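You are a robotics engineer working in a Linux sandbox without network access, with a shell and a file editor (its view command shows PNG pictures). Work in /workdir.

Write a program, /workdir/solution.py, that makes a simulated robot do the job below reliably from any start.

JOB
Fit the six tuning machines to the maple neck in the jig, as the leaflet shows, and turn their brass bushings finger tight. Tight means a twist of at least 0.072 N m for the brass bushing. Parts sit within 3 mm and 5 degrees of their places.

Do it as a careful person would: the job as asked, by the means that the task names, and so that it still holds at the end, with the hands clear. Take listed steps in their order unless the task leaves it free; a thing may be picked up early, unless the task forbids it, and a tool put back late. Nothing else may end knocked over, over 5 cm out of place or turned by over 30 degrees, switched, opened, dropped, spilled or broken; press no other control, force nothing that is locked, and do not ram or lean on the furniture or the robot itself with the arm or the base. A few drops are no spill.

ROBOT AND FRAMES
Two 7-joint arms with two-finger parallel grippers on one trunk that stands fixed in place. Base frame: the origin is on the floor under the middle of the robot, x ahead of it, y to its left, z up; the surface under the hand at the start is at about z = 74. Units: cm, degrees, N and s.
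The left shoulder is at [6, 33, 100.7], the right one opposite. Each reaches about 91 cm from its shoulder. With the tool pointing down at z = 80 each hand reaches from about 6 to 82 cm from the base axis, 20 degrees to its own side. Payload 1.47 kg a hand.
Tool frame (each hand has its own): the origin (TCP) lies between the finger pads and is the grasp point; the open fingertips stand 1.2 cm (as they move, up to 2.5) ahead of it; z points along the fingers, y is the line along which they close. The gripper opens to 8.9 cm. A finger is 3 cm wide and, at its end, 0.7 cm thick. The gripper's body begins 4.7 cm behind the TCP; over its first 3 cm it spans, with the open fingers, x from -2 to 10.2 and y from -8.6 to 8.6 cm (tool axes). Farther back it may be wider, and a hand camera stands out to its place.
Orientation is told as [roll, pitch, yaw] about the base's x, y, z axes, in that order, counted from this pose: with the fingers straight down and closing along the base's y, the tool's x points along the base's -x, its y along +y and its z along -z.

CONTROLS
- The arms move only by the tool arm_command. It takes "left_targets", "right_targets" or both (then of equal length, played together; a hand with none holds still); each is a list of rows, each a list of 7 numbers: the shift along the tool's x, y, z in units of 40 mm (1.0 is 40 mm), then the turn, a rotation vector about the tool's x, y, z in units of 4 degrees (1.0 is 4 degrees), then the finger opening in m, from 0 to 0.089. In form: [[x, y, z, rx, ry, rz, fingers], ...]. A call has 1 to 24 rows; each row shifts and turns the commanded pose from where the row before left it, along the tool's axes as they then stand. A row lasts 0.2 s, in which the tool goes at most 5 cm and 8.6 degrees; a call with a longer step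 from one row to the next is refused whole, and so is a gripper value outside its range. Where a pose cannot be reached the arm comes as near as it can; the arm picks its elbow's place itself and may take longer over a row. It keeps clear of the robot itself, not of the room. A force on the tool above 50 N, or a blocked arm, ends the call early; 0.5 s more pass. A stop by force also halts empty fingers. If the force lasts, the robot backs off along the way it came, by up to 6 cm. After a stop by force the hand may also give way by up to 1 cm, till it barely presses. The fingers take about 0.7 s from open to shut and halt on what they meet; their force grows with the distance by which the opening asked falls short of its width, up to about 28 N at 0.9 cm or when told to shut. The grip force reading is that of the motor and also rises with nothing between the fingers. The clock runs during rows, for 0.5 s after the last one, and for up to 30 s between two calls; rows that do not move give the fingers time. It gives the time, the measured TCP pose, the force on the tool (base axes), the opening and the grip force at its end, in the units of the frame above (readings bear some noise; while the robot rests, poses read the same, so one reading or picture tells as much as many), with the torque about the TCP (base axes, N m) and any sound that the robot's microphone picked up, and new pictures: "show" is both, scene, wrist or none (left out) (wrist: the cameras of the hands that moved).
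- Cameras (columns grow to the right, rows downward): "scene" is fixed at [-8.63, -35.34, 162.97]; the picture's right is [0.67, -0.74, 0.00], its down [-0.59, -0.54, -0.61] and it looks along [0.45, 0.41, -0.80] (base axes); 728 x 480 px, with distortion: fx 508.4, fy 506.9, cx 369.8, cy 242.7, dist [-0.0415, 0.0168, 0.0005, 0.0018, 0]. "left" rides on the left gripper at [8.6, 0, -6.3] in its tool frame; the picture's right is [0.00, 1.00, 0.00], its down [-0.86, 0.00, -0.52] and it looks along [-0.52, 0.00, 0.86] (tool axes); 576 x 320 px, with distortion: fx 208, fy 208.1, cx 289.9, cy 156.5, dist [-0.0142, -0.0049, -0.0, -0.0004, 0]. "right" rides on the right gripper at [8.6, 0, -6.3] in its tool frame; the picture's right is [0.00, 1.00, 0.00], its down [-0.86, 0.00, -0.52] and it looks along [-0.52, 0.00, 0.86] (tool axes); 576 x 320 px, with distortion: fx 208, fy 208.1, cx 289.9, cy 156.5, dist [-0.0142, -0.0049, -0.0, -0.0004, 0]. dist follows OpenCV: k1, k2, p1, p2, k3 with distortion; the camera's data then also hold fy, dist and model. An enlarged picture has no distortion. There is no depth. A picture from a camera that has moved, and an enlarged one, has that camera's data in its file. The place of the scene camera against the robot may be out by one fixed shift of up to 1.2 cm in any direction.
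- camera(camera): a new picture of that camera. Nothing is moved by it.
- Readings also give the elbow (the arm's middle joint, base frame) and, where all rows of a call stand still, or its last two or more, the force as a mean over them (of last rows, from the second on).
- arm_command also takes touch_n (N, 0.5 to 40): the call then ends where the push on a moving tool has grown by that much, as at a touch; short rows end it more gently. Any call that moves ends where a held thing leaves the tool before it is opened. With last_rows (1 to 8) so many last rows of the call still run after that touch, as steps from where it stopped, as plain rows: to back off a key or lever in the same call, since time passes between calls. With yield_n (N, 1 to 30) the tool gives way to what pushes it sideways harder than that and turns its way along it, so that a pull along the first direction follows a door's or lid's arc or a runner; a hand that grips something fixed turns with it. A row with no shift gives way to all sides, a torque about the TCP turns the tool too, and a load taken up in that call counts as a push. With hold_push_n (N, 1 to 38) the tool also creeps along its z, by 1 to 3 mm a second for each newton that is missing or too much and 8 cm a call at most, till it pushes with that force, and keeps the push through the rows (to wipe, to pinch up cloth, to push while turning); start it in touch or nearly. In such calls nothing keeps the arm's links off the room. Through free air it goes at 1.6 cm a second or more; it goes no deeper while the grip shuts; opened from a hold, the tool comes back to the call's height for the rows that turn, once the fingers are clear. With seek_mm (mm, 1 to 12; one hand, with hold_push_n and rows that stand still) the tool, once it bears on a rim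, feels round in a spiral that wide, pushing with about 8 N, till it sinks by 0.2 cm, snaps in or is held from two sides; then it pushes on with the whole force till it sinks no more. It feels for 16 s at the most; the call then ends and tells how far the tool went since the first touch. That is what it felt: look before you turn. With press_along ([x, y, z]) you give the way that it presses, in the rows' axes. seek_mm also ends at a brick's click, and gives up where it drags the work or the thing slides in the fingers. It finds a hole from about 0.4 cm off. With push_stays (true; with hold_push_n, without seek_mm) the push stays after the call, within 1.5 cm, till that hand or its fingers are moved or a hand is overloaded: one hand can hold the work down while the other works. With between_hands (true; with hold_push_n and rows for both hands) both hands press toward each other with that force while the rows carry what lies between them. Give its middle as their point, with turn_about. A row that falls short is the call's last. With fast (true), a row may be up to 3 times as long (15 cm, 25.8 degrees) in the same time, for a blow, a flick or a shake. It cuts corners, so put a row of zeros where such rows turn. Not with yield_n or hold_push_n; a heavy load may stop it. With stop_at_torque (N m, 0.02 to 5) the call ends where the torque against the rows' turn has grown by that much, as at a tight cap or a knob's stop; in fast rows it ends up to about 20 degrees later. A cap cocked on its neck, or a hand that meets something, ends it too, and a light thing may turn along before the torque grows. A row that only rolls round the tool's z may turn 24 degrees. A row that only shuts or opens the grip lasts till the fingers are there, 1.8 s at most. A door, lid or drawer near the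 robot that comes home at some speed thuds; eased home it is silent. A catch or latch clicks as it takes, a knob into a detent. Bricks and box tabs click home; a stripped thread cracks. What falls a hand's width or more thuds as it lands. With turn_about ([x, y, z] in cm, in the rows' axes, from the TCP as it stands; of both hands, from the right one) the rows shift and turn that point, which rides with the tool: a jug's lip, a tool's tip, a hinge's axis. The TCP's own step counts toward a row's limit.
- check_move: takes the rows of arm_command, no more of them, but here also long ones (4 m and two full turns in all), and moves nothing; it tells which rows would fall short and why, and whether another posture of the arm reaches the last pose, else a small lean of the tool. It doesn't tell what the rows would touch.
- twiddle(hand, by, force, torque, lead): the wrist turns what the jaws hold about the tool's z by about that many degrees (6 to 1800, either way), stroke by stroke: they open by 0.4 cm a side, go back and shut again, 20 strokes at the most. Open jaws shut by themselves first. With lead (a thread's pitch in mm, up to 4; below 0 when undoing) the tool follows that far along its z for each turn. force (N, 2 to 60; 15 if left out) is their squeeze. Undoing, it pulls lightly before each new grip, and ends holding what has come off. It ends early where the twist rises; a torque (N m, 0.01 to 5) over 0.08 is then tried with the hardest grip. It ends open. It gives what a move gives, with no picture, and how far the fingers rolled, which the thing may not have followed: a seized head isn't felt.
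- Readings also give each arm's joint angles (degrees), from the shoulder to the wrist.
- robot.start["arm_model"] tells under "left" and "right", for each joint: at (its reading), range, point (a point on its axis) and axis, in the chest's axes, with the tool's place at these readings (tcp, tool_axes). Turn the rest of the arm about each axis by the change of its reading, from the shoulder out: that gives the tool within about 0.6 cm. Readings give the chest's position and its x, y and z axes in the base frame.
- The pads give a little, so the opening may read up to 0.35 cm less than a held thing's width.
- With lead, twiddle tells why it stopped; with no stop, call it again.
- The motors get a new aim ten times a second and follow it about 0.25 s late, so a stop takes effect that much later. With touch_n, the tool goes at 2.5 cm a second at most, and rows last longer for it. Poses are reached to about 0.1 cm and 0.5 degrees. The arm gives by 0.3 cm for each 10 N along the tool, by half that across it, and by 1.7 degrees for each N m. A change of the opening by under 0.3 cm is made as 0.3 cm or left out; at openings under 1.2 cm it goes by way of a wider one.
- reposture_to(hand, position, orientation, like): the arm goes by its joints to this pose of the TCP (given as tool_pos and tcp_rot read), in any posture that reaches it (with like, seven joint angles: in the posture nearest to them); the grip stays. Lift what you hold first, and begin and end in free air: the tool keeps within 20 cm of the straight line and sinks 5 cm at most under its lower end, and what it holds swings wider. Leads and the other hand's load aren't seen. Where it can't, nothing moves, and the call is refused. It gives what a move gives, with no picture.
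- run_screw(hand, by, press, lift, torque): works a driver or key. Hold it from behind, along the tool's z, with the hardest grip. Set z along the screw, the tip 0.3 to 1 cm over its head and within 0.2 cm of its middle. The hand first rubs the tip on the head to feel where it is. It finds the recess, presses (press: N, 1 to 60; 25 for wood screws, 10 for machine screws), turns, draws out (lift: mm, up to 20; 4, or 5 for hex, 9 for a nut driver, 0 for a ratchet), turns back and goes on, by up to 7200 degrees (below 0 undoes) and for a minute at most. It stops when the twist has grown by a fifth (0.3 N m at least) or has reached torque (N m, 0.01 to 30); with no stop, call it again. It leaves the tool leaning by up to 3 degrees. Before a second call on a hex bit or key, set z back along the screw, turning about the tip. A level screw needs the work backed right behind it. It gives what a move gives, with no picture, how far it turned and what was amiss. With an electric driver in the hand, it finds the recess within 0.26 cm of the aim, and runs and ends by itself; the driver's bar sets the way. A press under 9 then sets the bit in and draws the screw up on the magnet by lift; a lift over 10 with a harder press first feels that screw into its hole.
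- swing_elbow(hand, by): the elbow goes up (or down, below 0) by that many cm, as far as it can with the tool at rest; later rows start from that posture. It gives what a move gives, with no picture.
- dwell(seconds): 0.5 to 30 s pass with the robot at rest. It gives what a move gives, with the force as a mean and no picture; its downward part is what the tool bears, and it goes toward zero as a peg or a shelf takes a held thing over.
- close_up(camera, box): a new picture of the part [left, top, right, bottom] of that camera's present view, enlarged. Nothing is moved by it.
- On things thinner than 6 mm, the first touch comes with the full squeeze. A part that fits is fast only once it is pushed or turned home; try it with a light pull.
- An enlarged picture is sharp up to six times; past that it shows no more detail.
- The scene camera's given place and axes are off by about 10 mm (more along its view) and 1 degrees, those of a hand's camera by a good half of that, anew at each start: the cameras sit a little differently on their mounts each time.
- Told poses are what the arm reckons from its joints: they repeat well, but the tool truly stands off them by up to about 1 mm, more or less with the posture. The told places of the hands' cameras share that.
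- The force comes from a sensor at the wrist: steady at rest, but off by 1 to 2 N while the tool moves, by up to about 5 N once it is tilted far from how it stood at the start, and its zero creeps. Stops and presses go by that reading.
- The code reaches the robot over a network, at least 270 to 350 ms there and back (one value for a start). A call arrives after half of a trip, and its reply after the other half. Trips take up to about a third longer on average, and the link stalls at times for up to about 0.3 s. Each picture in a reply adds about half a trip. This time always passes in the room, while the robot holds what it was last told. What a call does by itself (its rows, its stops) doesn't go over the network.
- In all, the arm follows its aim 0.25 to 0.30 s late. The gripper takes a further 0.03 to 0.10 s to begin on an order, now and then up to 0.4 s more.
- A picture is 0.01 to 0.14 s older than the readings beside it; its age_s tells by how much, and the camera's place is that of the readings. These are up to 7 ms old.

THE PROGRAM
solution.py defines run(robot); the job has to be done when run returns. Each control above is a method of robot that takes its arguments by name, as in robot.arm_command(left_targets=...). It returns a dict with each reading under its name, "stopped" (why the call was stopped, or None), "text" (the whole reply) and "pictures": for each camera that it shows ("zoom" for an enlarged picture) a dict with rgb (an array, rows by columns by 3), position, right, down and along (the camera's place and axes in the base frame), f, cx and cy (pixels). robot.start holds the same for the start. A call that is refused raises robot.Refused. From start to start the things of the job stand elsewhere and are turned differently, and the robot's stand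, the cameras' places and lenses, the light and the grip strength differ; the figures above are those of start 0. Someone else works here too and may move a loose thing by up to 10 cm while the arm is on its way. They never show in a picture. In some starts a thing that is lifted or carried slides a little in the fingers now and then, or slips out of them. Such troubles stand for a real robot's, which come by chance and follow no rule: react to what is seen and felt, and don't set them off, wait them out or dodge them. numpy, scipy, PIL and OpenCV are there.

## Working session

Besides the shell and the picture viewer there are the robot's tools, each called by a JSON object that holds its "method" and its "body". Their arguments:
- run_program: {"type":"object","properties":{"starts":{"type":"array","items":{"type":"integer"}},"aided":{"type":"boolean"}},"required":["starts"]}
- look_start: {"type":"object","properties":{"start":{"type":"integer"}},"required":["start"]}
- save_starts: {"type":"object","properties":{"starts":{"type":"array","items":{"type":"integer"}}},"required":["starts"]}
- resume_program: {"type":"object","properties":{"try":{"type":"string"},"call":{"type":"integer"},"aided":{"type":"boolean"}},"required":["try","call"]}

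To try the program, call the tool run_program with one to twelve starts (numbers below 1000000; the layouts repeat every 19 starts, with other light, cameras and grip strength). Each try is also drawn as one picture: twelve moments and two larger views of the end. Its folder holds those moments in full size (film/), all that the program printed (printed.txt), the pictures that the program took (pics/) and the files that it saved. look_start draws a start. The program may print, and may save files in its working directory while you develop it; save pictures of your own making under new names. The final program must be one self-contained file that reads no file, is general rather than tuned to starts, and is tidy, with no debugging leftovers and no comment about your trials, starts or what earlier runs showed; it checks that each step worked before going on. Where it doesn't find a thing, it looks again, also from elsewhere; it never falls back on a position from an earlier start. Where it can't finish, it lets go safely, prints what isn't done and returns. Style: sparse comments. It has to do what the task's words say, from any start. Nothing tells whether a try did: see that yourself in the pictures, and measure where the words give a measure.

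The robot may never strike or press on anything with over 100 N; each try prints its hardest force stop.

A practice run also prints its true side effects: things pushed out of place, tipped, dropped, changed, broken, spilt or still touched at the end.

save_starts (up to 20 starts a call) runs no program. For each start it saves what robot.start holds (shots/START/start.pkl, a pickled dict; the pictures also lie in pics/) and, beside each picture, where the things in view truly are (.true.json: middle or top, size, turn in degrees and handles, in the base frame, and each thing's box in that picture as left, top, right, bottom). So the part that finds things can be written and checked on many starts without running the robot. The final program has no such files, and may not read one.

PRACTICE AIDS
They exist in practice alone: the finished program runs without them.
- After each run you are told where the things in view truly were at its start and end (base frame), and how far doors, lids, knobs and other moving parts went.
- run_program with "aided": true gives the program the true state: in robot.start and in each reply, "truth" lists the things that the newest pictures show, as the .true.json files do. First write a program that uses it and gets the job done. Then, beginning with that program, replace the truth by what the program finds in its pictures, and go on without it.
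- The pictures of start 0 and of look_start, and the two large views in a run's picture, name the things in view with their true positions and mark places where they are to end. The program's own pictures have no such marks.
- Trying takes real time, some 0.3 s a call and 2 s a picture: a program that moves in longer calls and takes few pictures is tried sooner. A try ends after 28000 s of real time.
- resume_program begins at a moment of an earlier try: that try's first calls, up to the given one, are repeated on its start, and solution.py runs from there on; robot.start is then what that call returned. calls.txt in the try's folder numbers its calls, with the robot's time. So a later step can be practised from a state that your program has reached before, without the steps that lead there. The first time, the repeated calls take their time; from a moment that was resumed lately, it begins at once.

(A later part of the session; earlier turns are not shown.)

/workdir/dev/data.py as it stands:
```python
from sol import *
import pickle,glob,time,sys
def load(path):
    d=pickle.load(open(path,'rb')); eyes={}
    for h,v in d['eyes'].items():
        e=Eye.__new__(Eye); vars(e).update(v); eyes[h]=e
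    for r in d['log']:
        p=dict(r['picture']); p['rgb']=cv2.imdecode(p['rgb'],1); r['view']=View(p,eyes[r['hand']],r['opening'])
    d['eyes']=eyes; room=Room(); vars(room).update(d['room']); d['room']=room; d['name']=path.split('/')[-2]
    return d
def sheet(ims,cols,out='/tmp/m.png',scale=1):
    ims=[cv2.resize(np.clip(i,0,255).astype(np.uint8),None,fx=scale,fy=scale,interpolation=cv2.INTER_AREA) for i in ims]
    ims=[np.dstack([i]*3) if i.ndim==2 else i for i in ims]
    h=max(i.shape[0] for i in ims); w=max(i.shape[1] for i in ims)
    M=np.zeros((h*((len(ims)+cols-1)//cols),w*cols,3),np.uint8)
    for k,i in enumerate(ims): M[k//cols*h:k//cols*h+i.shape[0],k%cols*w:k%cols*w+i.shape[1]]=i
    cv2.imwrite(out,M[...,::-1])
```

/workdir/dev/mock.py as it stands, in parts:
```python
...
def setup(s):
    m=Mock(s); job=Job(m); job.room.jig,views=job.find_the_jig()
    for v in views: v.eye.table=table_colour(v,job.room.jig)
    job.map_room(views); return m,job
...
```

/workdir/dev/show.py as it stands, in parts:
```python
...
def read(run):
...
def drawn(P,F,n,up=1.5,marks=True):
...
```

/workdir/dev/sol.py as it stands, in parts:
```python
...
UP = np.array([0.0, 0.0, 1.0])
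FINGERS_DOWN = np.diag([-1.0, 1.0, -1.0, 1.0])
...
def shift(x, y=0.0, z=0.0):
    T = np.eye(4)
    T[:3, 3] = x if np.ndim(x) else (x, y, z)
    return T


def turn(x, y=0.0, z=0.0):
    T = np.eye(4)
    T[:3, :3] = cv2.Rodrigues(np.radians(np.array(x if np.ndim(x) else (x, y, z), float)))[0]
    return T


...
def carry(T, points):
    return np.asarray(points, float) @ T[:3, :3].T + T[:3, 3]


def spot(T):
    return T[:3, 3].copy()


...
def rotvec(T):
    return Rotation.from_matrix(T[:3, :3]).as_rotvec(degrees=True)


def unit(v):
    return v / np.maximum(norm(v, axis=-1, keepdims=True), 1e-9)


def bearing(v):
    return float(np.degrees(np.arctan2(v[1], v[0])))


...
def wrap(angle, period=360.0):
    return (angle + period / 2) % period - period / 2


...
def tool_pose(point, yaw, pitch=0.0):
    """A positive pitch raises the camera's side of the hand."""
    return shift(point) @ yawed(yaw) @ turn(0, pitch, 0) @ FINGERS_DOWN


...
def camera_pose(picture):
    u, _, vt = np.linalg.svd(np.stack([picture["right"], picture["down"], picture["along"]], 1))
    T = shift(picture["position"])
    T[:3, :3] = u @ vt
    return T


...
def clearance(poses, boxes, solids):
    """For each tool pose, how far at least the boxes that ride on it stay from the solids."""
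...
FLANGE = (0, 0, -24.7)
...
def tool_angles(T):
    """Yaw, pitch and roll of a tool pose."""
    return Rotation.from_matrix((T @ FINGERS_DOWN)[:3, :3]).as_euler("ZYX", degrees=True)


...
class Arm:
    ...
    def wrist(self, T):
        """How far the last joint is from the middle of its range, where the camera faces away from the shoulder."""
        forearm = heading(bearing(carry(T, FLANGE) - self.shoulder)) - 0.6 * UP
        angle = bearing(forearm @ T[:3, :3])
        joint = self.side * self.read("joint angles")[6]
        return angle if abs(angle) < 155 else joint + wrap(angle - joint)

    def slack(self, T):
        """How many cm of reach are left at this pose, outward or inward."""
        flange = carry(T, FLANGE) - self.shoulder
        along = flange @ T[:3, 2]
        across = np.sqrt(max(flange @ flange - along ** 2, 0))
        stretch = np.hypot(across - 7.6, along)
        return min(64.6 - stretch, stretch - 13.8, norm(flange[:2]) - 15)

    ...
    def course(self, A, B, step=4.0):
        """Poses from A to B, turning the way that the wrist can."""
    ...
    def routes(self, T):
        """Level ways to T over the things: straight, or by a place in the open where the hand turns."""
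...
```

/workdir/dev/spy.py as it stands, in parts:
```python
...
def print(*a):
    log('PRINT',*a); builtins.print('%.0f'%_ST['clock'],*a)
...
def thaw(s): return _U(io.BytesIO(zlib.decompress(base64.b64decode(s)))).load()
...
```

```bash
cd /workdir/dev && cat > t9.py <<'E'
from data import *
np.set_printoptions(suppress=True,precision=2,linewidth=200)
for s in sorted(int(p.split('/')[-2]) for p in glob.glob('/workdir/shots/*/start.pkl'))[:24]:
    st=pickle.load(open(f'/workdir/shots/{s}/start.pkl','rb')); o=[]
    for h in('left','right'):
        T=shift(st[h+'_tool_pos']); T[:3,:3]=Rotation.from_euler('xyz',st[h+'_tcp_rot'],degrees=True).as_matrix(); T=T@FINGERS_DOWN
        C=camera_pose(st['pictures'][h]); b=spot(C)-carry(T,(8.6,0,-6.3))
        o+=[b,round(norm(b),2),rotvec(inv(T)@C)]
    print(s,*o)
E
python3 t9.py
```

```text
0 [-0.02  0.1  -0.01] 0.1 [-24.48 -24.5   87.55] [-0.02  0.    0.09] 0.09 [-24.35 -24.49  87.63]
1 [0.04 0.05 0.  ] 0.06 [-24.39 -24.47  87.6 ] [0.01 0.02 0.05] 0.05 [-24.3  -24.45  87.6 ]
2 [ 0.06  0.04 -0.01] 0.07 [-24.36 -24.43  87.59] [-0.04 -0.04  0.07] 0.09 [-24.38 -24.41  87.54]
3 [ 0.08 -0.    0.01] 0.08 [-24.39 -24.48  87.59] [ 0.   -0.    0.07] 0.07 [-24.41 -24.47  87.62]
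4 [-0.08  0.1  -0.01] 0.13 [-24.45 -24.32  87.53] [-0.02 -0.01  0.11] 0.11 [-24.48 -24.35  87.53]
5 [-0.08  0.03 -0.02] 0.09 [-24.42 -24.39  87.69] [-0.   -0.01  0.08] 0.08 [-24.46 -24.37  87.64]
6 [ 0.04  0.08 -0.01] 0.09 [-24.35 -24.37  87.51] [-0.03  0.03  0.04] 0.06 [-24.37 -24.36  87.61]
7 [-0.05 -0.08 -0.01] 0.1 [-24.33 -24.4   87.47] [-0.03  0.    0.07] 0.08 [-24.35 -24.41  87.53]
8 [-0.07  0.06 -0.  ] 0.09 [-24.35 -24.37  87.63] [-0.03  0.03  0.11] 0.12 [-24.34 -24.35  87.7 ]
9 [-0.11  0.   -0.02] 0.11 [-24.42 -24.48  87.57] [-0.22  0.01 -0.06] 0.23 [-24.4  -24.52  87.63]
10 [-0.01 -0.1   0.02] 0.1 [-24.46 -24.33  87.56] [0.   0.   0.08] 0.08 [-24.42 -24.37  87.63]
11 [-0.14 -0.04 -0.02] 0.15 [-24.43 -24.46  87.63] [-0.04 -0.01  0.11] 0.12 [-24.36 -24.44  87.58]
12 [-0.03  0.06 -0.04] 0.08 [-24.33 -24.39  87.65] [-0.05  0.02  0.09] 0.1 [-24.29 -24.5   87.71]
13 [-0.08 -0.12  0.02] 0.14 [-24.51 -24.4   87.53] [ 0.01 -0.02  0.11] 0.11 [-24.46 -24.46  87.55]
14 [-0.07  0.07 -0.01] 0.1 [-24.32 -24.43  87.51] [-0.03  0.01  0.07] 0.08 [-24.36 -24.5   87.57]
15 [-0.09  0.07 -0.03] 0.12 [-24.46 -24.51  87.53] [-0.04 -0.01  0.07] 0.08 [-24.44 -24.51  87.52]
16 [-0.03 -0.06 -0.02] 0.07 [-24.29 -24.4   87.56] [ 0.   -0.02  0.07] 0.07 [-24.24 -24.39  87.56]
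17 [ 0.08 -0.04  0.02] 0.09 [-24.38 -24.45  87.54] [-0.    0.02  0.07] 0.07 [-24.39 -24.46  87.49]
18 [ 0.    0.11 -0.01] 0.11 [-24.31 -24.5   87.62] [-0.03  0.03  0.1 ] 0.1 [-24.32 -24.45  87.63]
19 [ 0.07 -0.06 -0.01] 0.09 [-24.42 -24.46  87.5 ] [0.01 0.01 0.11] 0.11 [-24.37 -24.45  87.57]
20 [-0.01 -0.12 -0.03] 0.12 [-24.4  -24.5   87.57] [-0.    0.01  0.09] 0.09 [-24.39 -24.45  87.57]
21 [ 0.07  0.02 -0.01] 0.07 [-24.35 -24.47  87.56] [-0.03  0.    0.12] 0.12 [-24.33 -24.44  87.53]
22 [ 0.04 -0.04 -0.03] 0.06 [-24.46 -24.51  87.59] [ 0.02 -0.01  0.07] 0.07 [-24.45 -24.54  87.55]
23 [ 0.11  0.01 -0.04] 0.12 [-24.38 -24.42  87.5 ] [-0.02  0.01  0.08] 0.08 [-24.39 -24.41  87.56]
```

```bash
cd /workdir/dev && cat > t10.py <<'E'
from show import *
np.set_printoptions(suppress=True,precision=2,linewidth=200)
for run in ('018_start3','018_start0','018_start8','018_start1'):
    P,F=read(run); o=[]
    for f in F:
        if f['fit'] in('gauge','seated','pick','identify') and P[f['views'][-1]]['truth']:
            d=P[f['views'][-1]]; c=carry(f['P'],(0.25,1.5,1.9))
            t=[t for t in d['truth'] if t['name'][0]=='t' and norm(np.array(t['centre'])-c)<0.6]
            if t: o.append((f['fit'],d['n'],round(wrap(tool_angles(d['view'].tool)[0]-bearing(f['P'][:3,0]))),round(wrap(bearing(f['P'][:3,0])-t[0]['yaw']),1)))
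    print(run)
    for k in ('identify','pick','gauge','seated'): print(' ',k,*[f'{a[2]}:{a[3]}' for a in o if a[0]==k])
print(t[0] if t else d['truth'][0])
E
python3 t10.py
```

```text
018_start3
  identify 129:-0.6 88:-0.3 -113:-0.6 81:0.6 98:-0.6 -13:0.3 -110:0.1
  pick -179:-1.5 -150:-0.3 -180:-0.7 108:0.2 -180:-0.9 0:0.4 179:0.8
  gauge -180:-1.9 179:-0.8 -151:-0.2 -151:0.3 -179:-0.8 -179:-0.9 -180:-0.4 -180:-0.8 -180:-0.4 0:0.4 0:0.9 -178:-0.8 -178:-0.7
  seated 179:-1.2 -151:-0.5 -180:-0.3 180:-0.5 0:0.2 -178:0.0 -180:-1.3 180:-0.7 179:-0.2 -1:0.2 1:0.3 0:0.4
018_start0
  identify 84:0.1 101:0.2 101:-0.5 38:-0.1 40:-0.5 134:-0.7 166:-0.5 159:-0.4 137:-0.7 159:-0.3 -9:-0.2
  pick -1:1.0 180:0.2 -180:-0.8 -1:0.8 -1:0.4 176:3.5 -179:-1.1 -179:-1.1 161:3.0 -180:-0.8 0:0.3
  gauge 0:0.6 0:0.0 -179:-1.5 -179:-0.6 -1:1.6 -1:2.0 -1:2.0 -1:2.0 -177:-0.4 -177:0.6 180:-0.8 179:-0.8 165:3.3 165:3.8 165:4.5 165:3.3 -180:-1.2 -180:-1.0 -1:1.3 -1:1.6
  seated 1:0.6 -180:-1.0 -175:-1.0 179:-0.7 180:-0.8 0:0.2 -179:-0.5 179:-0.4 -179:0.1 -2:0.4 -1:0.0 1:-0.1
018_start8
  identify 4:0.2 -83:-0.2 94:-0.4 47:0.4 96:0.2 132:0.3 8:0.1 133:0.3
  pick -1:0.4 -180:-0.6 0:0.8 -1:0.9 -180:0.3 0:0.1 -180:-0.0
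  gauge 0:0.2 0:0.1 1:0.4 1:0.5 0:0.0 0:-0.1 180:-1.0 180:-0.8 9:1.0 10:0.2 180:-0.1 180:0.0
  seated 0:0.1 0:0.2 0:0.1 180:-0.8 10:0.2 180:-0.8 -179:-0.9 -180:-0.3 -180:-0.1 -1:0.4 0:0.1 -1:-0.2
018_start1
  identify 36:-0.3 158:-0.3 -32:0.1 107:-0.6 -150:-0.6 -151:0.7 113:-0.8 6:-0.7
  pick -150:-0.6 -180:-0.9 -1:0.7 -180:-0.8 15:0.8 180:-0.7 -1:-0.0
  gauge -150:-0.8 -150:-0.2 180:-0.4 180:-1.0 -1:1.3 0:0.6 -180:-1.4 180:-0.8 -180:-0.5 -180:-0.7 -180:-0.4 -1:1.8 -1:1.3
  seated -151:-0.1 179:-0.9 0:0.5 180:-1.0 -180:-1.3 0:0.0 -180:-0.4 180:-0.5 -179:-0.1 -1:-0.1 -1:0.0 1:0.0
{'name': 'maple neck', 'centre': [53.6, 34.7, 79.0], 'size': [56.7, 7.2, 2.8], 'yaw': -90.0, 'tilt': 0, 'foot_top_z': [77.6, 80.3]}
```

```bash
cd /workdir/dev && cat >> t10.py <<'E'
P,F=read('018_start0'); ns=[]
for f in F:
    if f['fit'] in('gauge','pick') and P[f['views'][-1]]['truth']:
        d=P[f['views'][-1]]; c=carry(f['P'],(0.25,1.5,1.9))
        t=[t for t in d['truth'] if t['name'][0]=='t' and norm(np.array(t['centre'])-c)<0.6]
        if t and abs(wrap(bearing(f['P'][:3,0])-t[0]['yaw']))>2.5: ns.append(d['n']); print(d['n'],d['clock'],f['fit'],f['share'],t[0],spot(f['P']),bearing(f['P'][:3,0]))
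sheet([drawn(P,F,n,1.3) for n in ns[:4]],2)
E
python3 t10.py | tail -6
```

```text
54 316.4 pick 0.8481012658227848 {'name': 'tuning machine', 'centre': [66.8, -18.4, 75.9], 'size': [2.5, 5.0, 3.8], 'yaw': 140.0, 'tilt': 0, 'foot_top_z': [74.0, 77.8]} [ 67.76 -17.29  74.17] 143.45021606764797
72 422.5 pick 0.7974683544303798 {'name': 'tuning machine', 'centre': [23.8, -32.4, 75.9], 'size': [2.5, 5.0, 3.8], 'yaw': 95.0, 'tilt': 0, 'foot_top_z': [74.0, 77.8]} [ 25.3  -32.35  74.17] 98.00146312313592
73 432.1 gauge 0.8666666666666667 {'name': 'tuning machine', 'centre': [39.9, 3.3, 83.3], 'size': [2.5, 5.0, 3.8], 'yaw': 86.0, 'tilt': 0, 'foot_top_z': [81.4, 85.3]} [41.36  3.13 81.6 ] 89.34729037019459
74 436.2 gauge 0.7543859649122807 {'name': 'tuning machine', 'centre': [39.9, 3.2, 79.2], 'size': [2.5, 5.0, 3.8], 'yaw': 87.0, 'tilt': 0, 'foot_top_z': [77.3, 81.1]} [41.36  3.09 77.45] 90.75301905841114
75 440.6 gauge 0.8461538461538461 {'name': 'tuning machine', 'centre': [39.9, 3.3, 79.4], 'size': [2.5, 5.0, 3.8], 'yaw': 86.0, 'tilt': 1, 'foot_top_z': [77.5, 81.4]} [41.37  3.14 77.67] 90.5241626348463
76 446.2 gauge 0.8431372549019608 {'name': 'tuning machine', 'centre': [39.9, 3.2, 79.4], 'size': [2.5, 5.0, 3.8], 'yaw': 86.0, 'tilt': 2, 'foot_top_z': [77.4, 81.4]} [41.34  3.04 77.69] 89.26027130232418
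```

View /tmp/m.png

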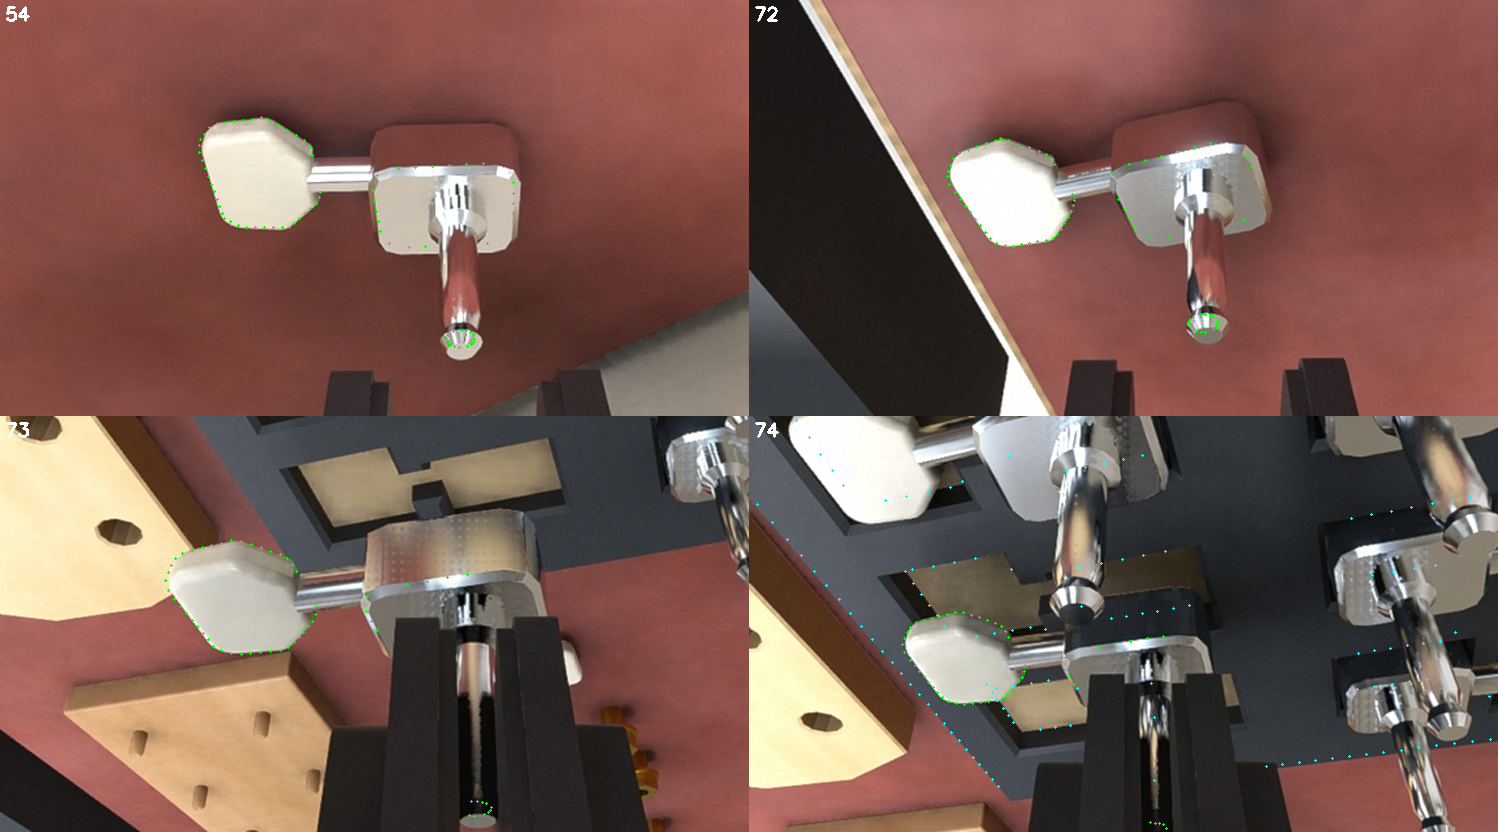

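```bash
cd /workdir && cat runs/018_start1/printed.txt | head -20; awk '$1>=585 && $1<=680' runs/018_start1/log.txt | grep -E 'mv|PRINT|STEP|identify' | sed -e 's/ w [0-9.]* F.*miss/ miss/' -e 's/  */ /g' | cut -c1-170 | head -60
```

```text
343 no free way for the right arm; trying again
387 no free way for the right arm; trying again
592 the left arm did not get where it was sent (it fell short); trying again
593 the left arm did not get where it was sent (it fell short); trying again
594 the left arm did not get where it was sent (it fell short); trying again
595 the left arm did not get where it was sent (it fell short); trying again
596 the left arm did not get where it was sent (it fell short); trying again
598 the left arm did not get where it was sent (it fell short); trying again
599 the left arm did not get where it was sent (it fell short); trying again
600 the left arm did not get where it was sent (it fell short); trying again
601 the left arm did not get where it was sent (it fell short); trying again
602 the left arm did not get where it was sent (it fell short); trying again
602 bushing 1 failed again and again; not done: bushing 1, bushing 2, bushing 3, bushing 4, bushing 5, bushing 6
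clock 604 real 643
 586 mv l [39.78 5.19 76.81] [-157.9 56. 0.2] u116 J 45 54 29 120 88 -78 -12 miss [-0.01 0. 0. ] 
 587 mv l [39.75 5.23 80.87] [-158. 55.9 0.2] u116 J 44 47 31 122 92 -78 -16 miss [-0.03 0.04 0.06] 
 592 mv l [ 30.21 34.36 104.99] [119.1 14.6 0. ] u-88 J 98 -71 -41 130 138 -95 -176 miss [ 3.21 -10.64 -0.01] ['left hand out of reach, approached as far as the arm can: 
 592 PRINT the left arm did not get where it was sent (it fell short); trying again
 592 STEP fit_bushing (0,) call 307 real 634
 593 mv l [ 30.22 34.41 105.04] [119.2 14.4 -0.1] u-87 J 98 -71 -41 130 137 -95 -175 miss [ 3.22 -10.59 0.04] ['left hand out of reach, approached as far as the arm can: 
 593 PRINT the left arm did not get where it was sent (it fell short); trying again
 593 STEP fit_bushing (0,) call 308 real 635
 594 mv l [ 30.22 34.41 105.04] [119.2 14.4 -0.1] u-87 J 98 -71 -41 130 137 -95 -175 miss [ 3.22 -10.59 0.04] ['left hand out of reach, approached as far as the arm can: 
 594 PRINT the left arm did not get where it was sent (it fell short); trying again
 594 STEP fit_bushing (0,) call 309 real 636
 595 mv l [ 30.22 34.41 105.04] [119.2 14.4 -0.1] u-87 J 98 -71 -41 130 137 -95 -175 miss [ 3.22 -10.59 0.04] ['left hand out of reach, approached as far as the arm can: 
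 595 PRINT the left arm did not get where it was sent (it fell short); trying again
 595 STEP fit_bushing (0,) call 310 real 637
 596 mv l [ 30.22 34.41 105.04] [119.2 14.4 -0.1] u-87 J 98 -71 -41 130 137 -95 -175 miss [ 3.22 -10.59 0.04] ['left hand out of reach, approached as far as the arm can: 
 596 PRINT the left arm did not get where it was sent (it fell short); trying again
 596 STEP fit_bushing (0,) call 311 real 638
 598 mv l [ 30.22 34.41 105.04] [119.2 14.4 -0.1] u-87 J 98 -71 -41 130 137 -95 -175 miss [ 3.22 -10.59 0.04] ['left hand out of reach, approached as far as the arm can: 
 598 PRINT the left arm did not get where it was sent (it fell short); trying again
 598 STEP fit_bushing (0,) call 312 real 639
 599 mv l [ 30.22 34.41 105.04] [119.2 14.4 -0.1] u-87 J 98 -71 -41 130 137 -95 -175 miss [ 3.22 -10.59 0.04] ['left hand out of reach, approached as far as the arm can: 
 599 PRINT the left arm did not get where it was sent (it fell short); trying again
 599 STEP fit_bushing (0,) call 313 real 640
 600 mv l [ 30.22 34.41 105.04] [119.2 14.4 -0.1] u-87 J 98 -71 -41 130 137 -95 -175 miss [ 3.22 -10.59 0.04] ['left hand out of reach, approached as far as the arm can: 
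 600 PRINT the left arm did not get where it was sent (it fell short); trying again
 600 STEP fit_bushing (0,) call 314 real 640
 601 mv l [ 30.22 34.41 105.04] [119.2 14.4 -0.1] u-87 J 98 -71 -41 130 137 -95 -175 miss [ 3.22 -10.59 0.04] ['left hand out of reach, approached as far as the arm can: 
 601 PRINT the left arm did not get where it was sent (it fell short); trying again
 601 STEP fit_bushing (0,) call 315 real 641
 602 mv l [ 30.22 34.41 105.04] [119.2 14.4 -0.1] u-87 J 98 -71 -41 130 137 -95 -175 miss [ 3.22 -10.59 0.04] ['left hand out of reach, approached as far as the arm can: 
 602 PRINT the left arm did not get where it was sent (it fell short); trying again
 602 PRINT bushing 1 failed again and again; not done: bushing 1, bushing 2, bushing 3, bushing 4, bushing 5, bushing 6
 604 mv l [ 30.22 34.41 105.04] [119.2 14.4 -0.1] u-87 J 98 -71 -41 130 137 -95 -175 miss [ 3.22 -10.59 0.04] ['left hand out of reach, approached as far as the arm can: 
```

```bash
cd /workdir && cat runs/018_start8/printed.txt | head -20;  cat runs/018_start0/printed.txt | head -12; python3 - <<'E'
import pickle
st=pickle.load(open('/workdir/shots/0/start.pkl','rb')); print(st['arm_model']['right'])
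E
```

```text
146 a tuning machine has moved; trying again
158 a tuning machine is not where it was; trying again
216 the tuning machine slipped out of the fingers; trying again
227 a tuning machine is not where it was; trying again
518 a bushing has moved; trying again
535 a bushing has moved; trying again
931 the bushing does not come tight; trying again
948 the bushing is not on its post; trying again
993 the bushing does not go over the post; trying again
1052 the bushing does not go over the post; trying again
1082 the bushing slipped out of the fingers; trying again
1093 a bushing is not where it was; trying again
1268 the bushing does not go over the post; trying again
1320 the bushing does not go over the post; trying again
1372 the bushing does not go over the post; trying again
1424 the bushing does not go over the post; trying again
1436 bushing 2 failed again and again; not done: bushing 2, bushing 3, bushing 4, bushing 5, bushing 6
clock 1439 real 1996
191 the tuning machine slipped out of the fingers; trying again
247 the tuning machine slipped out of the fingers; trying again
294 the tuning machine does not go into its pocket; trying again
369 the tuning machine slipped out of the fingers; trying again
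377 a tuning machine is not where it was; trying again
451 the tuning machine does not go into its pocket; trying again
780 the bushing does not come tight; trying again
1153 the bushing does not come tight; trying again
1167 the bushing is not on its post; trying again
1206 the bushing does not go over the post; trying again
1256 the bushing does not go over the post; trying again
1305 the bushing does not go over the post; trying again
{'at': [82.66, -27.96, -48.06, 117.05, -20.63, 82.93, -139.19], 'range': [[-175.0, 175.0], [-116.0, 118.0], [-175.0, 175.0], [-3.0, 181.0], [-175.0, 175.0], [-95.0, 178.0], [-175.0, 175.0]], 'point': [[6.0, -33.0, 0.0], [6.0, -33.0, 0.0], [4.25, -46.63, 25.88], [8.51, -44.05, 27.52], [36.7, -23.33, 30.52], [36.7, -23.33, 30.52], [42.47, -18.37, 20.83]], 'axis': [[0.0, 0.0, 1.0], [-0.9918, 0.1277, 0.0], [-0.0599, -0.4651, 0.8832], [-0.5789, 0.737, 0.3488], [0.7514, 0.6483, -0.1226], [-0.6533, 0.7571, -0.001], [0.0009, -0.0005, -1.0]], 'slides': [False, False, False, False, False, False, False], 'tcp': [42.48, -18.37, 5.85], 'tool_axes': [[-1.0, 0.0003, -0.0009], [0.0003, 1.0, -0.0005], [0.0009, -0.0005, -1.0]]}
```

```bash
cd /workdir/dev && cat > t11.py <<'E'
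from sol import *
import re,glob
np.set_printoptions(suppress=True,precision=1,linewidth=200)
def forearm(T,S):
    F=carry(T,FLANGE)-S; t=T[:3,2]
    W=F-7.6*unit(F-(F@t)*t); d=norm(W)
    g=np.degrees(np.arccos(np.clip((35.1**2+d*d-29.8**2)/(2*35.1*d),-1,1)))
    n=unit(np.cross(UP,F))
    f=carry(turn(n*(g+12.75)),unit(W))
    return f,np.degrees(np.arcsin(np.cross(f,t)@n))
rows=[]
for p in sorted(glob.glob('/workdir/runs/018*/log.txt')):
    prev={}
    for l in open(p):
        m=re.match(r'\s*(\d+)\s+mv (\w) \[(.*?)\] \[(.*?)\] u(\S+) J (.*?) w',l)
        if not m: continue
        side=1 if m[2]=='l' else -1; a=np.array(m[4].split(),float); J=np.array(m[6].split(),float)
        T=tool_pose(np.array(m[3].split(),float),a[0],a[1])@turn(-a[2],0,0); S=np.array([6,33*side,100.7])
        f,b=forearm(T,S); u=bearing(f@T[:3,:3])
        rows.append((J[2],J[4],J[5],b,wrap(side*J[6]-u),wrap(side*J[6]-float(m[5])),a[1]))
        cur='%s %s %s %s u%s J%s bend %.0f'%(m[1],m[2],spot(T),a[:2],m[5],J.astype(int),b)
        bad=abs(J[2])>60 or J[5]<8 or abs(J[4])>70
        if bad and not prev.get(side,(0,0))[1]: print(p[14:24],prev.get(side,('',))[0],'\n        ->',cur)
        prev[side]=(cur,bad)
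r=np.array(rows); ok=abs(r[:,0])<45
print(len(r),ok.mean(),'J6-bend',np.percentile((r[:,2]-r[:,3])[ok],[1,10,50,90,99]),'new',np.percentile(r[ok,4],[0,1,10,50,90,99,100]),'old',np.percentile(r[ok,5],[0,1,10,50,90,99,100]))
print('J3',np.percentile(r[:,0],[1,5,25,50,75,95,99]),'bend',np.percentile(r[:,3],[0,1,2,5,25]))
E
python3 t11.py
```

```text
018_start1 106 r [47.6  1.7 97.7] [-86.2   8.9] u62 J[-12  16  54 105  -6  61 -50] bend 59 
        -> 109 r [ 45.5  -2.5 103.4] [-15.   12.1] u136 J[ -22   22   67   92  -10   86 -119] bend 80
018_start1 59 l [ 27.  45. 105.] [90.  -0.3] u-119 J[ 40 -69 -35 138 -34 104 -74] bend 86 
        -> 156 l [66.2 15.1 93.7] [60.5  0.2] u-103 J[ 160  -47 -121   74  -40   80  -83] bend 71
018_start1 366 r [73.6 -4.8 84.4] [-105.7   23.9] u75 J[  3  54  25  66   0  49 -59] bend 45 
        -> 375 r [40.5 -4.9 86.3] [146.1   2.3] u-76 J[-60 -25  97 130  30  50  52] bend 44
018_start1 574 l [45.3 23.4 79.8] [70.8  0.1] u-96 J[  8   6   6 142  -1  32 -95] bend 32 
        -> 581 l [39.9  5.3 79. ] [-158.6   56.1] u116 J[ 44  51  30 120  90 -79 -15] bend 6
018_start3 105 r [57.6 -8.7 98. ] [-85.8   8.6] u78 J[-22  25  54  94 -13  67 -61] bend 65 
        -> 108 r [ 55.3 -13.2 103.8] [-14.9  12.2] u150 J[ -26   33   65   78  -20   95 -128] bend 83
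018_start3 160 r [ 27.1 -45.  105. ] [-89.6   0.1] u121 J[ 37 -68 -35 139 -33 102 -76] bend 86 
        -> 201 r [62.2 -7.9 85. ] [-27.1  -0.1] u129 J[ 165  -50 -124   85  -44   68 -105] bend 57
018_start3 364 r [51.6 -4.  79. ] [-87.5  30. ] u93 J[-30  42  56 124 -11  22 -67] bend 18 
        -> 366 r [51.6 -4.1 83. ] [-87.5  30. ] u93 J[-34  38  62 124  -8  27 -67] bend 23
018_start3 448 r [61.4  3.1 84.6] [89.5 -0.5] u-123 J[ 55  50 -36  71  30  67 109] bend 63 
        -> 452 r [ 48.6 -33.   85. ] [51.8 -0.2] u-128 J[ 70   5 -71 136   7  42 123] bend 42
018_start3 632 l [ 27.1  45.  105. ] [90.1  0.1] u-120 J[ 48 -74 -37 137 -37 109 -68] bend 86 
        -> 653 l [51.2 -4.3 80. ] [19.8  0.4] u-121 J[ 173  -55 -118   95  -53   64  -90] bend 48
018_start3 649 r [ 26.9 -45.  105.1] [-90.1   0.1] u120 J[ 42 -70 -36 138 -35 105 -72] bend 86 
        -> 928 r [ 56.4 -13.4  84.8] [-30.3   0.2] u129 J[ 144  -46 -110  106  -48   64  -97] bend 49
018_start3 1972 r [ 56.5 -22.2  80. ] [-141.7    0. ] u26 J[-11  24  24 117 -15  42 -16] bend 40 
        -> 1975 r [48.6 -5.6 79.2] [-85.8  56. ] u114 J[-54  66  68 132  -8  18 -89] bend 6
018_start8 93 r [40.9 21.9 93.3] [25.   5.2] u150 J[  29   57   60   56  -42   91 -130] bend 81 
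        -> 97 r [ 33.9 -22.  102. ] [-48.5  -0.1] u110 J[-96  54 137 137 -34  89 -74] bend 76
018_start8 433 r [48.7 12.9 86.5] [89.8  0. ] u-137 J[ 83  49 -53  81  40  70 116] bend 61 
        -> 437 r [ 34. -22. 102.] [91.6  0. ] u-110 J[ 150   47 -143  138   26   84   83] bend 76
018_start8 52 l [ 26.9  45.  104.9] [90.1  0.3] u-120 J[ 54 -79 -37 137 -40 114 -62] bend 86 
        -> 449 l [34.2 19.  90.4] [75.3  9.9] u-92 J[ 88 -59 -62 151 -44  68 -45] bend 51
018_start8 454 l [ 34.  22. 102.] [66.1 -0.2] u-92 J[ 23 -35  -1 140  -1  76 -92] bend 76 
        -> 457 l [30.7 62.9 90.3] [90.1 10.1] u-147 J[  11  -11  -62  132   -4   61 -139] bend 60
018_start8 1123 r [48.9 -3.9 80.1] [160.8   0. ] u-53 J[ 27  23   7 117  -4  41  56] bend 41 
        -> 1128 r [48.6 -0.6 79.4] [-81.6  56.2] u114 J[-52  91  74 122 -54  32 -56] bend 7
2707 0.9408939785740672 J6-bend [-0.5 -0.1  1.   4.2 15.4] new [-179.9  -28.4  -13.6   -5.8    3.3   21.7  179. ] old [-132.  -29.  -14.   -6.    3.   22.   58.]
J3 [-46.9 -34.7  -3.   15.   24.5  43.   65. ] bend [ 4.4 22.8 26.5 31.9 44.6]
```

```bash
cd /workdir && awk '$1>=325 && $1<=392' runs/018_start1/log.txt | grep -E 'mv|PRINT|STEP|identify|fit' | sed -e 's/ w [0-9.]* F.*miss/ miss/' -e 's/  */ /g' | cut -c1-130; ls runs/018_start1
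```

```text
 325 mv r [51.36 16.94 81.99] [-90.3 -0.2 0.3] u42 J 34 52 22 66 -20 65 -32 miss [-0.01 -0.01 0.02] 
 328 mv r [51.41 16.96 81.22] [-90.3 -0.2 0.3] u42 J 34 53 22 67 -20 64 -32 miss [0.04 0.01 0.4 ] ["stopped in row 9 (right hand):
 330 mv r [51.41 16.96 81.21] [-90.3 -0.2 0.3] u42 J 34 53 22 67 -20 64 -32 miss [ 0. 0. -0.01] 
 331 mv r [51.37 16.94 84.72] [-90.2 -0.5 0.6] u41 J 35 51 23 65 -20 68 -33 miss [-0.04 -0.02 0.01] 
 331 pic 58 fit_tuner
 331 fit sight_jig [58] 0.98 [53.52 13.17 74.16] y-0.2 t0.0 d [ 0.05 0. -0. ] [ 0. -0. -0.1]
 331 fit seated [58] 0.94 [51.41 17. 76.55] y90.0 t0.7 d [-0.01 0.01 0. ] [0.4 0.5 0.2]
 331 STEP fit_tuner (4,) call 178 real 358
 335 mv r [65.37 2.38 90.85] [-25.3 -12.1 0. ] u113 J 18 47 28 65 -33 69 -107 miss [-0.08 0.11 0.11] 
 341 mv r [62.49 -2.59 90.72] [-105.7 23.8 0.1] u69 J 3 28 25 98 11 41 -58 miss [ 0.01 -0.02 -0.07] 
 343 mv r [73.43 -4.95 84.37] [-105.7 23.9 0.1] u74 J 5 53 21 68 5 49 -61 miss [-0.05 0.06 -0.02] 
 343 identify tuning machine [59, 60] 0.84 [74.54 -3.23 74.16] y44.4 t2.1 foot 74.12
 343 PRINT no free way for the right arm; trying again
 347 mv r [73.44 -4.94 84.42] [-105.7 23.9 0.1] u74 J 5 53 21 68 5 49 -61 miss [-0.02 0.04 0.04] 
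 349 mv r [73.43 -4.96 85.41] [-105.7 23.9 0.1] u75 J 5 52 21 67 5 50 -61 miss [-0.01 -0.02 -0.09] 
 349 STEP fit_tuner (4,) call 185 real 376
 355 mv r [47.59 -2.99 90.64] [-25.3 -12. 0.2] u106 J 0 11 42 118 -24 50 -99 miss [-0.06 -0.15 -0.1 ] 
 357 mv r [65.55 2.42 90.71] [-25.6 -11.7 -0.1] u113 J 16 48 32 63 -36 71 -106 miss [-0.06 -0.03 -0.03] 
 364 mv r [62.47 -2.39 90.76] [-105.2 24.1 0.2] u70 J -2 29 30 98 6 40 -56 miss [-0.12 0.01 0.04] 
 366 mv r [73.62 -4.84 84.36] [-105.7 23.9 -0.1] u75 J 3 54 25 66 0 49 -59 miss [-0.03 -0.02 -0.03] 
 366 identify tuning machine [61, 62] 0.76 [74.62 -3.15 74.1 ] y45.7 t2.5 foot 74.05
 375 mv r [40.45 -4.93 86.3 ] [146.1 2.3 0.1] u-76 J -60 -25 97 130 30 50 52 miss [-0.02 -0.1 -0.07] 
 380 mv r [74.35 -3.62 81.75] [ 60.5 -15. 0. ] u-132 J -135 -71 123 53 68 70 117 miss [-0.01 -0.06 0.02] 
 380 fit pick [63] 0.97 [74.58 -3.09 74.16] y45.8 t0.0 d [-0. 0.09 0. ] [-0. 0. 0.2]
 382 mv r [74.35 -3.55 81.01] [ 61. -15. 0.] u-131 J -135 -72 123 53 68 70 117 miss [-0.01 -0.08 -0.02] 
 384 mv r [74.4 -3.46 78.78] [ 60.9 -15. 0. ] u-131 J -136 -74 124 53 69 68 116 miss [0.04 0.01 0.05] 
 386 mv r [74.4 -3.49 78.74] [ 60.9 -15. 0. ] u-131 J -136 -74 124 53 69 68 116 miss [ 0.02 -0.02 -0.02] 
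 387 mv r [74.38 -3.55 81.73] [ 60.9 -14.9 0. ] u-131 J -135 -71 123 52 68 71 117 miss [-0.01 -0.07 -0.02] 
 387 PRINT no free way for the right arm; trying again
 389 mv r [74.3 -3.57 85.51] [ 60.9 -14.9 0. ] u-131 J -136 -69 121 51 67 74 118 miss [-0.08 -0.02 0.01] 
calls.txt
film
film.png
log.txt
pics
pics.pkl
printed.txt
solution.py
state_0.txt
state_114.txt
state_138.txt
state_158.txt
state_178.txt
state_185.txt
state_206.txt
state_236.txt
state_258.txt
state_291.txt
state_307.txt
state_308.txt
state_309.txt
state_310.txt
state_311.txt
state_312.txt
state_313.txt
state_314.txt
state_315.txt
state_91.txt
```

```bash
cd /workdir/dev && cat > t12.py <<'E'
from mock import *
exec(open('/workdir/dev/spy.py').read().split('import io,base64,zlib')[1].split('STOP_AT=None')[0].join(['import io,base64,zlib','']))
np.set_printoptions(suppress=True,precision=1,linewidth=200)
m,job=setup(1)
st=thaw(open('/workdir/runs/018_start1/state_185.txt').read())
job.room=st['room']
for a in job.arms: a.room=job.room; a.jig=job.room.jig
arm=job.right; p=min(job.room.parts,key=lambda p:norm(p.middle-(74,-2,75)))
print(spot(job.room.jig),spot(job.room.leaflet),job.room.edges)
arm.aim=tool_pose((74.38,-3.55,81.73),60.9,-15); arm.reading=dict(arm.reading); arm.reading['right_joint angles']=[0]*6+[117]; arm.reading['right_grip_width']=0.55; arm.opening=0
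arm.held=p; arm.grip=inv(shift(0,0,-3)@arm.aim)@p.pose
T=shift(0,0,5)@job.room.jig@SEATS[4]@inv(arm.grip)
print(tool_angles(T),spot(T),arm.wrist(T),arm.slack(T),arm.slack(arm.aim))
solids,boxes=job.room.solids(p),arm.boxes(0.55)
for stops in arm.routes(T):
    poses=[P for a,b in zip(stops,stops[1:]) for P in [a]+arm.course(a,b,2.0)]
    c=clearance(poses,boxes,solids); k=c.argmin()
    print(spot(stops[len(stops)//2]),'slack %.1f clear %.1f'%(min(map(arm.slack,poses)),c.min()),spot(poses[k]),np.argmin([clearance([poses[k]],boxes,[s])[0] for s in solids]))
E
python3 t12.py | head -50
```

```text
[53.5 13.2 74.2] [62.2 26.5 74.2] (np.float64(-23.0), np.float64(30.5), np.float64(-52.0), np.float64(71.0))
[106.4 -15.    0. ] [51.5 12.8 86.1] -104.11561402422517 9.782446925707276 2.4658736908348473
[51.5 12.8 86.1] slack 2.5 clear -0.7 [66.7  1.9 83.2] 4
[51.5 12.8 86.1] slack 2.1 clear -0.4 [65.2  3.  86.1] 4
[51.5 12.8 81.7] slack 2.5 clear -1.2 [56.1  9.5 81.7] 21
[51.5 12.8 88.1] slack 1.8 clear 0.1 [68.3  0.8 88.1] 4
[51.5 12.8 91.1] slack 1.3 clear 0.5 [66.7  1.9 91.1] 4
[51.5 12.8 85. ] slack 2.2 clear -0.6 [65.2  3.  85. ] 4
[51.5 12.8 88. ] slack 1.8 clear 0.1 [68.3  0.8 88. ] 4
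[51.5 12.8 92. ] slack 1.1 clear 0.8 [66.7  1.9 92. ] 4
[51.5 12.8 97. ] slack -0.2 clear 1.7 [68.3  0.8 97. ] 4
[ 51.5  12.8 106. ] slack -3.3 clear 3.8 [ 72.9  -2.5 106. ] 4
```

```bash
cd /workdir && grep -n -B28 -A22 'twiddle' bak/src_0035/l_job.py | sed -n 1,75p; grep -n -i -B3 -A2 'rose\|rolled' runs/017_start2/log.txt | sed -e 's/  */ /g' | cut -c1-330 | head -24
```

```text
226-
227-    def tighten(self, part):
228-        """Run a bushing down in strokes of a third of a turn, then twist it tight."""
229-        arm = next((arm for arm in sorted(self.arms, key=lambda arm: norm(spot(arm.pose) - part.middle))
230-                    if self.stroke_start(arm, part.middle, 0) is not None), None)
231-        if arm is None:
232-            raise Stuck("no hand can turn a bushing there")
233-        T = self.stroke_start(arm, carry(part.pose, (0, 0, FLANGE_TOP + 0.12)), bearing(part.pose[:3, 0]))
234-        arm.opening = 2.0
235-        if norm(spot(arm.pose) - spot(T)) > 1:
236-            self.use(arm).travel(shift(0, 0, 2.5) @ T)
237-            self.sight_bushing(arm, part)
238-            T = self.stroke_start(arm, carry(part.pose, (0, 0, FLANGE_TOP + 0.12)), bearing(part.pose[:3, 0]))
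239-            arm.move(shift(0, 0, 2) @ T)
240-            arm.feel(T, 6, 0.4)
241-        arm.move(T)
242-        lowest = arm.jig[2, 3] + BED + HEAD_TOP + 0.16 + 0.08 + TIP
243-        for _ in range(27):
244-            if not Bushing.widths[0] < arm.fingers(0.6) < Bushing.widths[1]:
245-                raise Trouble("the fingers do not hold the bushing")
246-            stopped = arm.roll(120, stop_at_torque=0.06)
247-            arm.fingers(2.0)
248-            if stopped:
249-                break
250-            arm.roll(-120)
251-            T = raised(T, max(T[2, 3] - PITCH / 3, lowest))
252-            arm.move(T)
253-        for _ in range(4):
254:            reply = self.robot.twiddle(hand=arm.name, by=60, force=15, torque=TIGHT, lead=10 * PITCH)
255-            arm.note(reply)
256-            if "rose to the torque" in reply["text"]:
257-                break
258-        arm.opening = 2.0
259-        part.put(raised(part.pose, arm.jig[2, 3] + BED + HEAD_TOP - 0.84))
260-        arm.rise(2.5)
261-        if self.sight_bushing(arm, part) > 0.25 or "rose to the torque" not in reply["text"]:
262-            raise Trouble("the bushing is not tight")
263-
264-
265-def run(robot):
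266-    job = Job(robot)
267-    steps = ([("finding the things", job.get_bearings)]
268-             + [(f"tuning machine {k + 1}", job.fit_tuner, k) for k in range(6)] + [("the neck", job.lay_neck)]
269-             + [(f"bushing {k + 1}", job.fit_bushing, k) for k in range(6)])
270-    try:
271-        while steps:
272-            job.persist(*steps[0][1:])
273-            steps.pop(0)
274-    except Stuck as reason:
275-        print(f"{reason}; not done: {', '.join(step[0] for step in steps)}")
276-    for arm in job.arms:
476- 654 mv r [50.65 12.02 81.8 ] [ 0.1 0. -0.1] u135 J 26 44 26 83 -22 58 -123 w 1.2 F [1.0, 0.8, -0.2] M [0.04, -0.01, -0.01] miss [ 0.04 0.03 -0.01] 
477- 656 mv r [50.64 12.01 81.8 ] [-5.7 0. -0.1] u129 J 26 44 26 83 -21 58 -117 w 1.2 F [-0.4, 0.2, 0.3] M [0.05, -0.05, -0.05] miss [ 0.01 0. -0.01] ['stopped in row 2 (right hand): the torque grew by the amount asked; the commanded pose is now the measured one']
478- 657 mv r [50.64 12.01 81.8 ] [-5.7 0. -0.1] u129 J 26 44 26 83 -21 58 -117 w 1.95 F [-0.2, -0.5, 0.1] M [0.08, -0.02, 0.0] miss [0. 0. 0.] 
479: 669 mv r [50.65 12.01 81.82] [-18.8 0. -0.1] u116 J 28 44 24 83 -19 58 -105 w 1.92 F [0.0, -0.7, -0.1] M [0.1, 0.01, 0.0] miss ['fingers rolled: 1.0', 'strokes: 2', 'stopped: the twist at the wrist rose to the torque asked for']
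480- 670 mv r [50.63 11.96 84.38] [-18.8 0. 0. ] u116 J 28 42 24 82 -18 61 -106 w 1.92 F [-0.1, -0.2, -0.2] M [0.03, -0.02, 0.0] miss [-0.02 -0.05 0.06] 
481- 670 truth ('mapl', [48.5, 29.6, 79.0], -90.0, 0) ('bras', [50.6, 12.0, 78.9], 131.0, 0)
--
513- 709 mv r [50.55 8.2 82.47] [0. 0.3 0.1] u138 J 17 40 32 91 -24 56 -123 w 1.2 F [-0.1, -0.1, -0.2] M [0.05, -0.04, 0.01] miss [-0.01 0.01 0.01] 
514- 710 mv r [50.55 8.22 82.46] [-16.6 0.3 -0. ] u121 J 19 39 29 91 -22 56 -108 w 1.2 F [-0.7, 0.1, 0.2] M [0.05, 0.0, 0.0] miss [-0. 0.02 -0. ] ['stopped in row 3 (right hand): the torque grew by the amount asked; the commanded pose is now the measured one']
515- 712 mv r [50.56 8.22 82.46] [-16.7 0.4 0. ] u121 J 19 39 29 91 -22 56 -108 w 1.95 F [-0.1, -0.3, -0.1] M [0.06, -0.01, 0.01] miss [0.01 0. 0. ] 
516: 718 mv r [50.57 8.23 82.44] [-76.6 0.4 -0.3] u61 J 28 37 19 92 -13 54 -53 w 1.92 F [0.0, -0.5, 0.0] M [0.08, -0.01, 0.01] miss ['fingers rolled: 60.0', 'strokes: 1']
517: 725 mv r [50.59 8.22 82.42] [-136.7 -0.1 -0.3] u1 J 36 36 8 92 -5 53 2 w 1.92 F [-0.2, -0.3, 0.0] M [0.05, -0.03, 0.0] miss ['fingers rolled: 60.0', 'strokes: 1']
518: 732 mv r [50.61 8.19 82.41] [163.3 -0.3 -0.2] u-59 J 45 35 -3 92 3 53 58 w 1.92 F [-0.3, -0.6, -0.1] M [0.11, -0.04, 0.0] miss ['fingers rolled: 60.0', 'strokes: 1']
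519: 739 mv r [50.6 8.18 82.39] [103. -0.2 0.1] u-119 J 54 36 -14 92 11 53 113 w 1.92 F [-0.1, -0.6, -0.2] M [0.09, -0.01, 0.0] miss ['fingers rolled: 60.0', 'strokes: 1']
520- 740 mv r [50.52 8.12 84.86] [103. -0.2 0.1] u-120 J 54 34 -15 91 10 56 114 w 1.92 F [-0.2, -0.7, -0.5] M [0.11, -0.03, 0.01] miss [-0.08 -0.06 -0.03] 
521- 740 truth ('mapl', [48.5, 29.6, 79.0], -90.0, 0) ('bras', [50.6, 12.0, 78.9], 131.0, 0) ('bras', [50.6, 8.2, 79.4], -106.0, 0)
--
615- 884 mv r [50.6 8.23 81.85] [-16.4 0. 0.1] u121 J 19 40 30 92 -23 55 -107 w 1.2 F [-0.1, -0.7, 0.1] M [0.12, -0.01, 0.0] miss [ 0.01 0.01 -0.02] 
616- 887 mv r [50.6 8.23 81.83] [-129. 0.1 -0.1] u8 J 35 36 9 92 -7 52 -4 w 1.2 F [-0.3, -0.3, -0.2] M [0.08, -0.04, -0.05] miss [ 0. 0. -0.03] ['stopped in row 5 (right hand): the torque grew by the amount asked; the commanded pose is now the measured one']
617- 888 mv r [50.6 8.23 81.82] [-128.5 0. -0.1] u9 J 35 36 9 92 -7 52 -5 w 1.95 F [-0.1, -0.5, -0.3] M [0.08, -0.02, 0.0] miss [ 0. 0. -0.01] 
618: 900 mv r [50.61 8.24 81.83] [-138.5 0.1 -0.1] u-1 J 37 36 8 92 -6 52 5 w 1.92 F [-0.1, -0.6, -0.1] M [0.09, -0.02, 0.0] miss ['fingers rolled: 1.0', 'strokes: 2', 'stopped: the twist at the wrist rose to the torque asked for']
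619- 901 mv r [50.62 8.25 84.36] [-138.5 0.1 -0.1] u-1 J 36 34 8 91 -5 55 4 w 1.92 F [0.0, -0.7, -0.2] M [0.11, 0.0, 0.0] miss [0.01 0.01 0.03] 
620- 901 truth ('mapl', [48.5, 29.6, 79.0], -90.0, 0) ('bras', [50.6, 12.0, 78.9], 131.0, 0) ('bras', [50.6, 8.2, 78.9], 131.0, 0)
--
```

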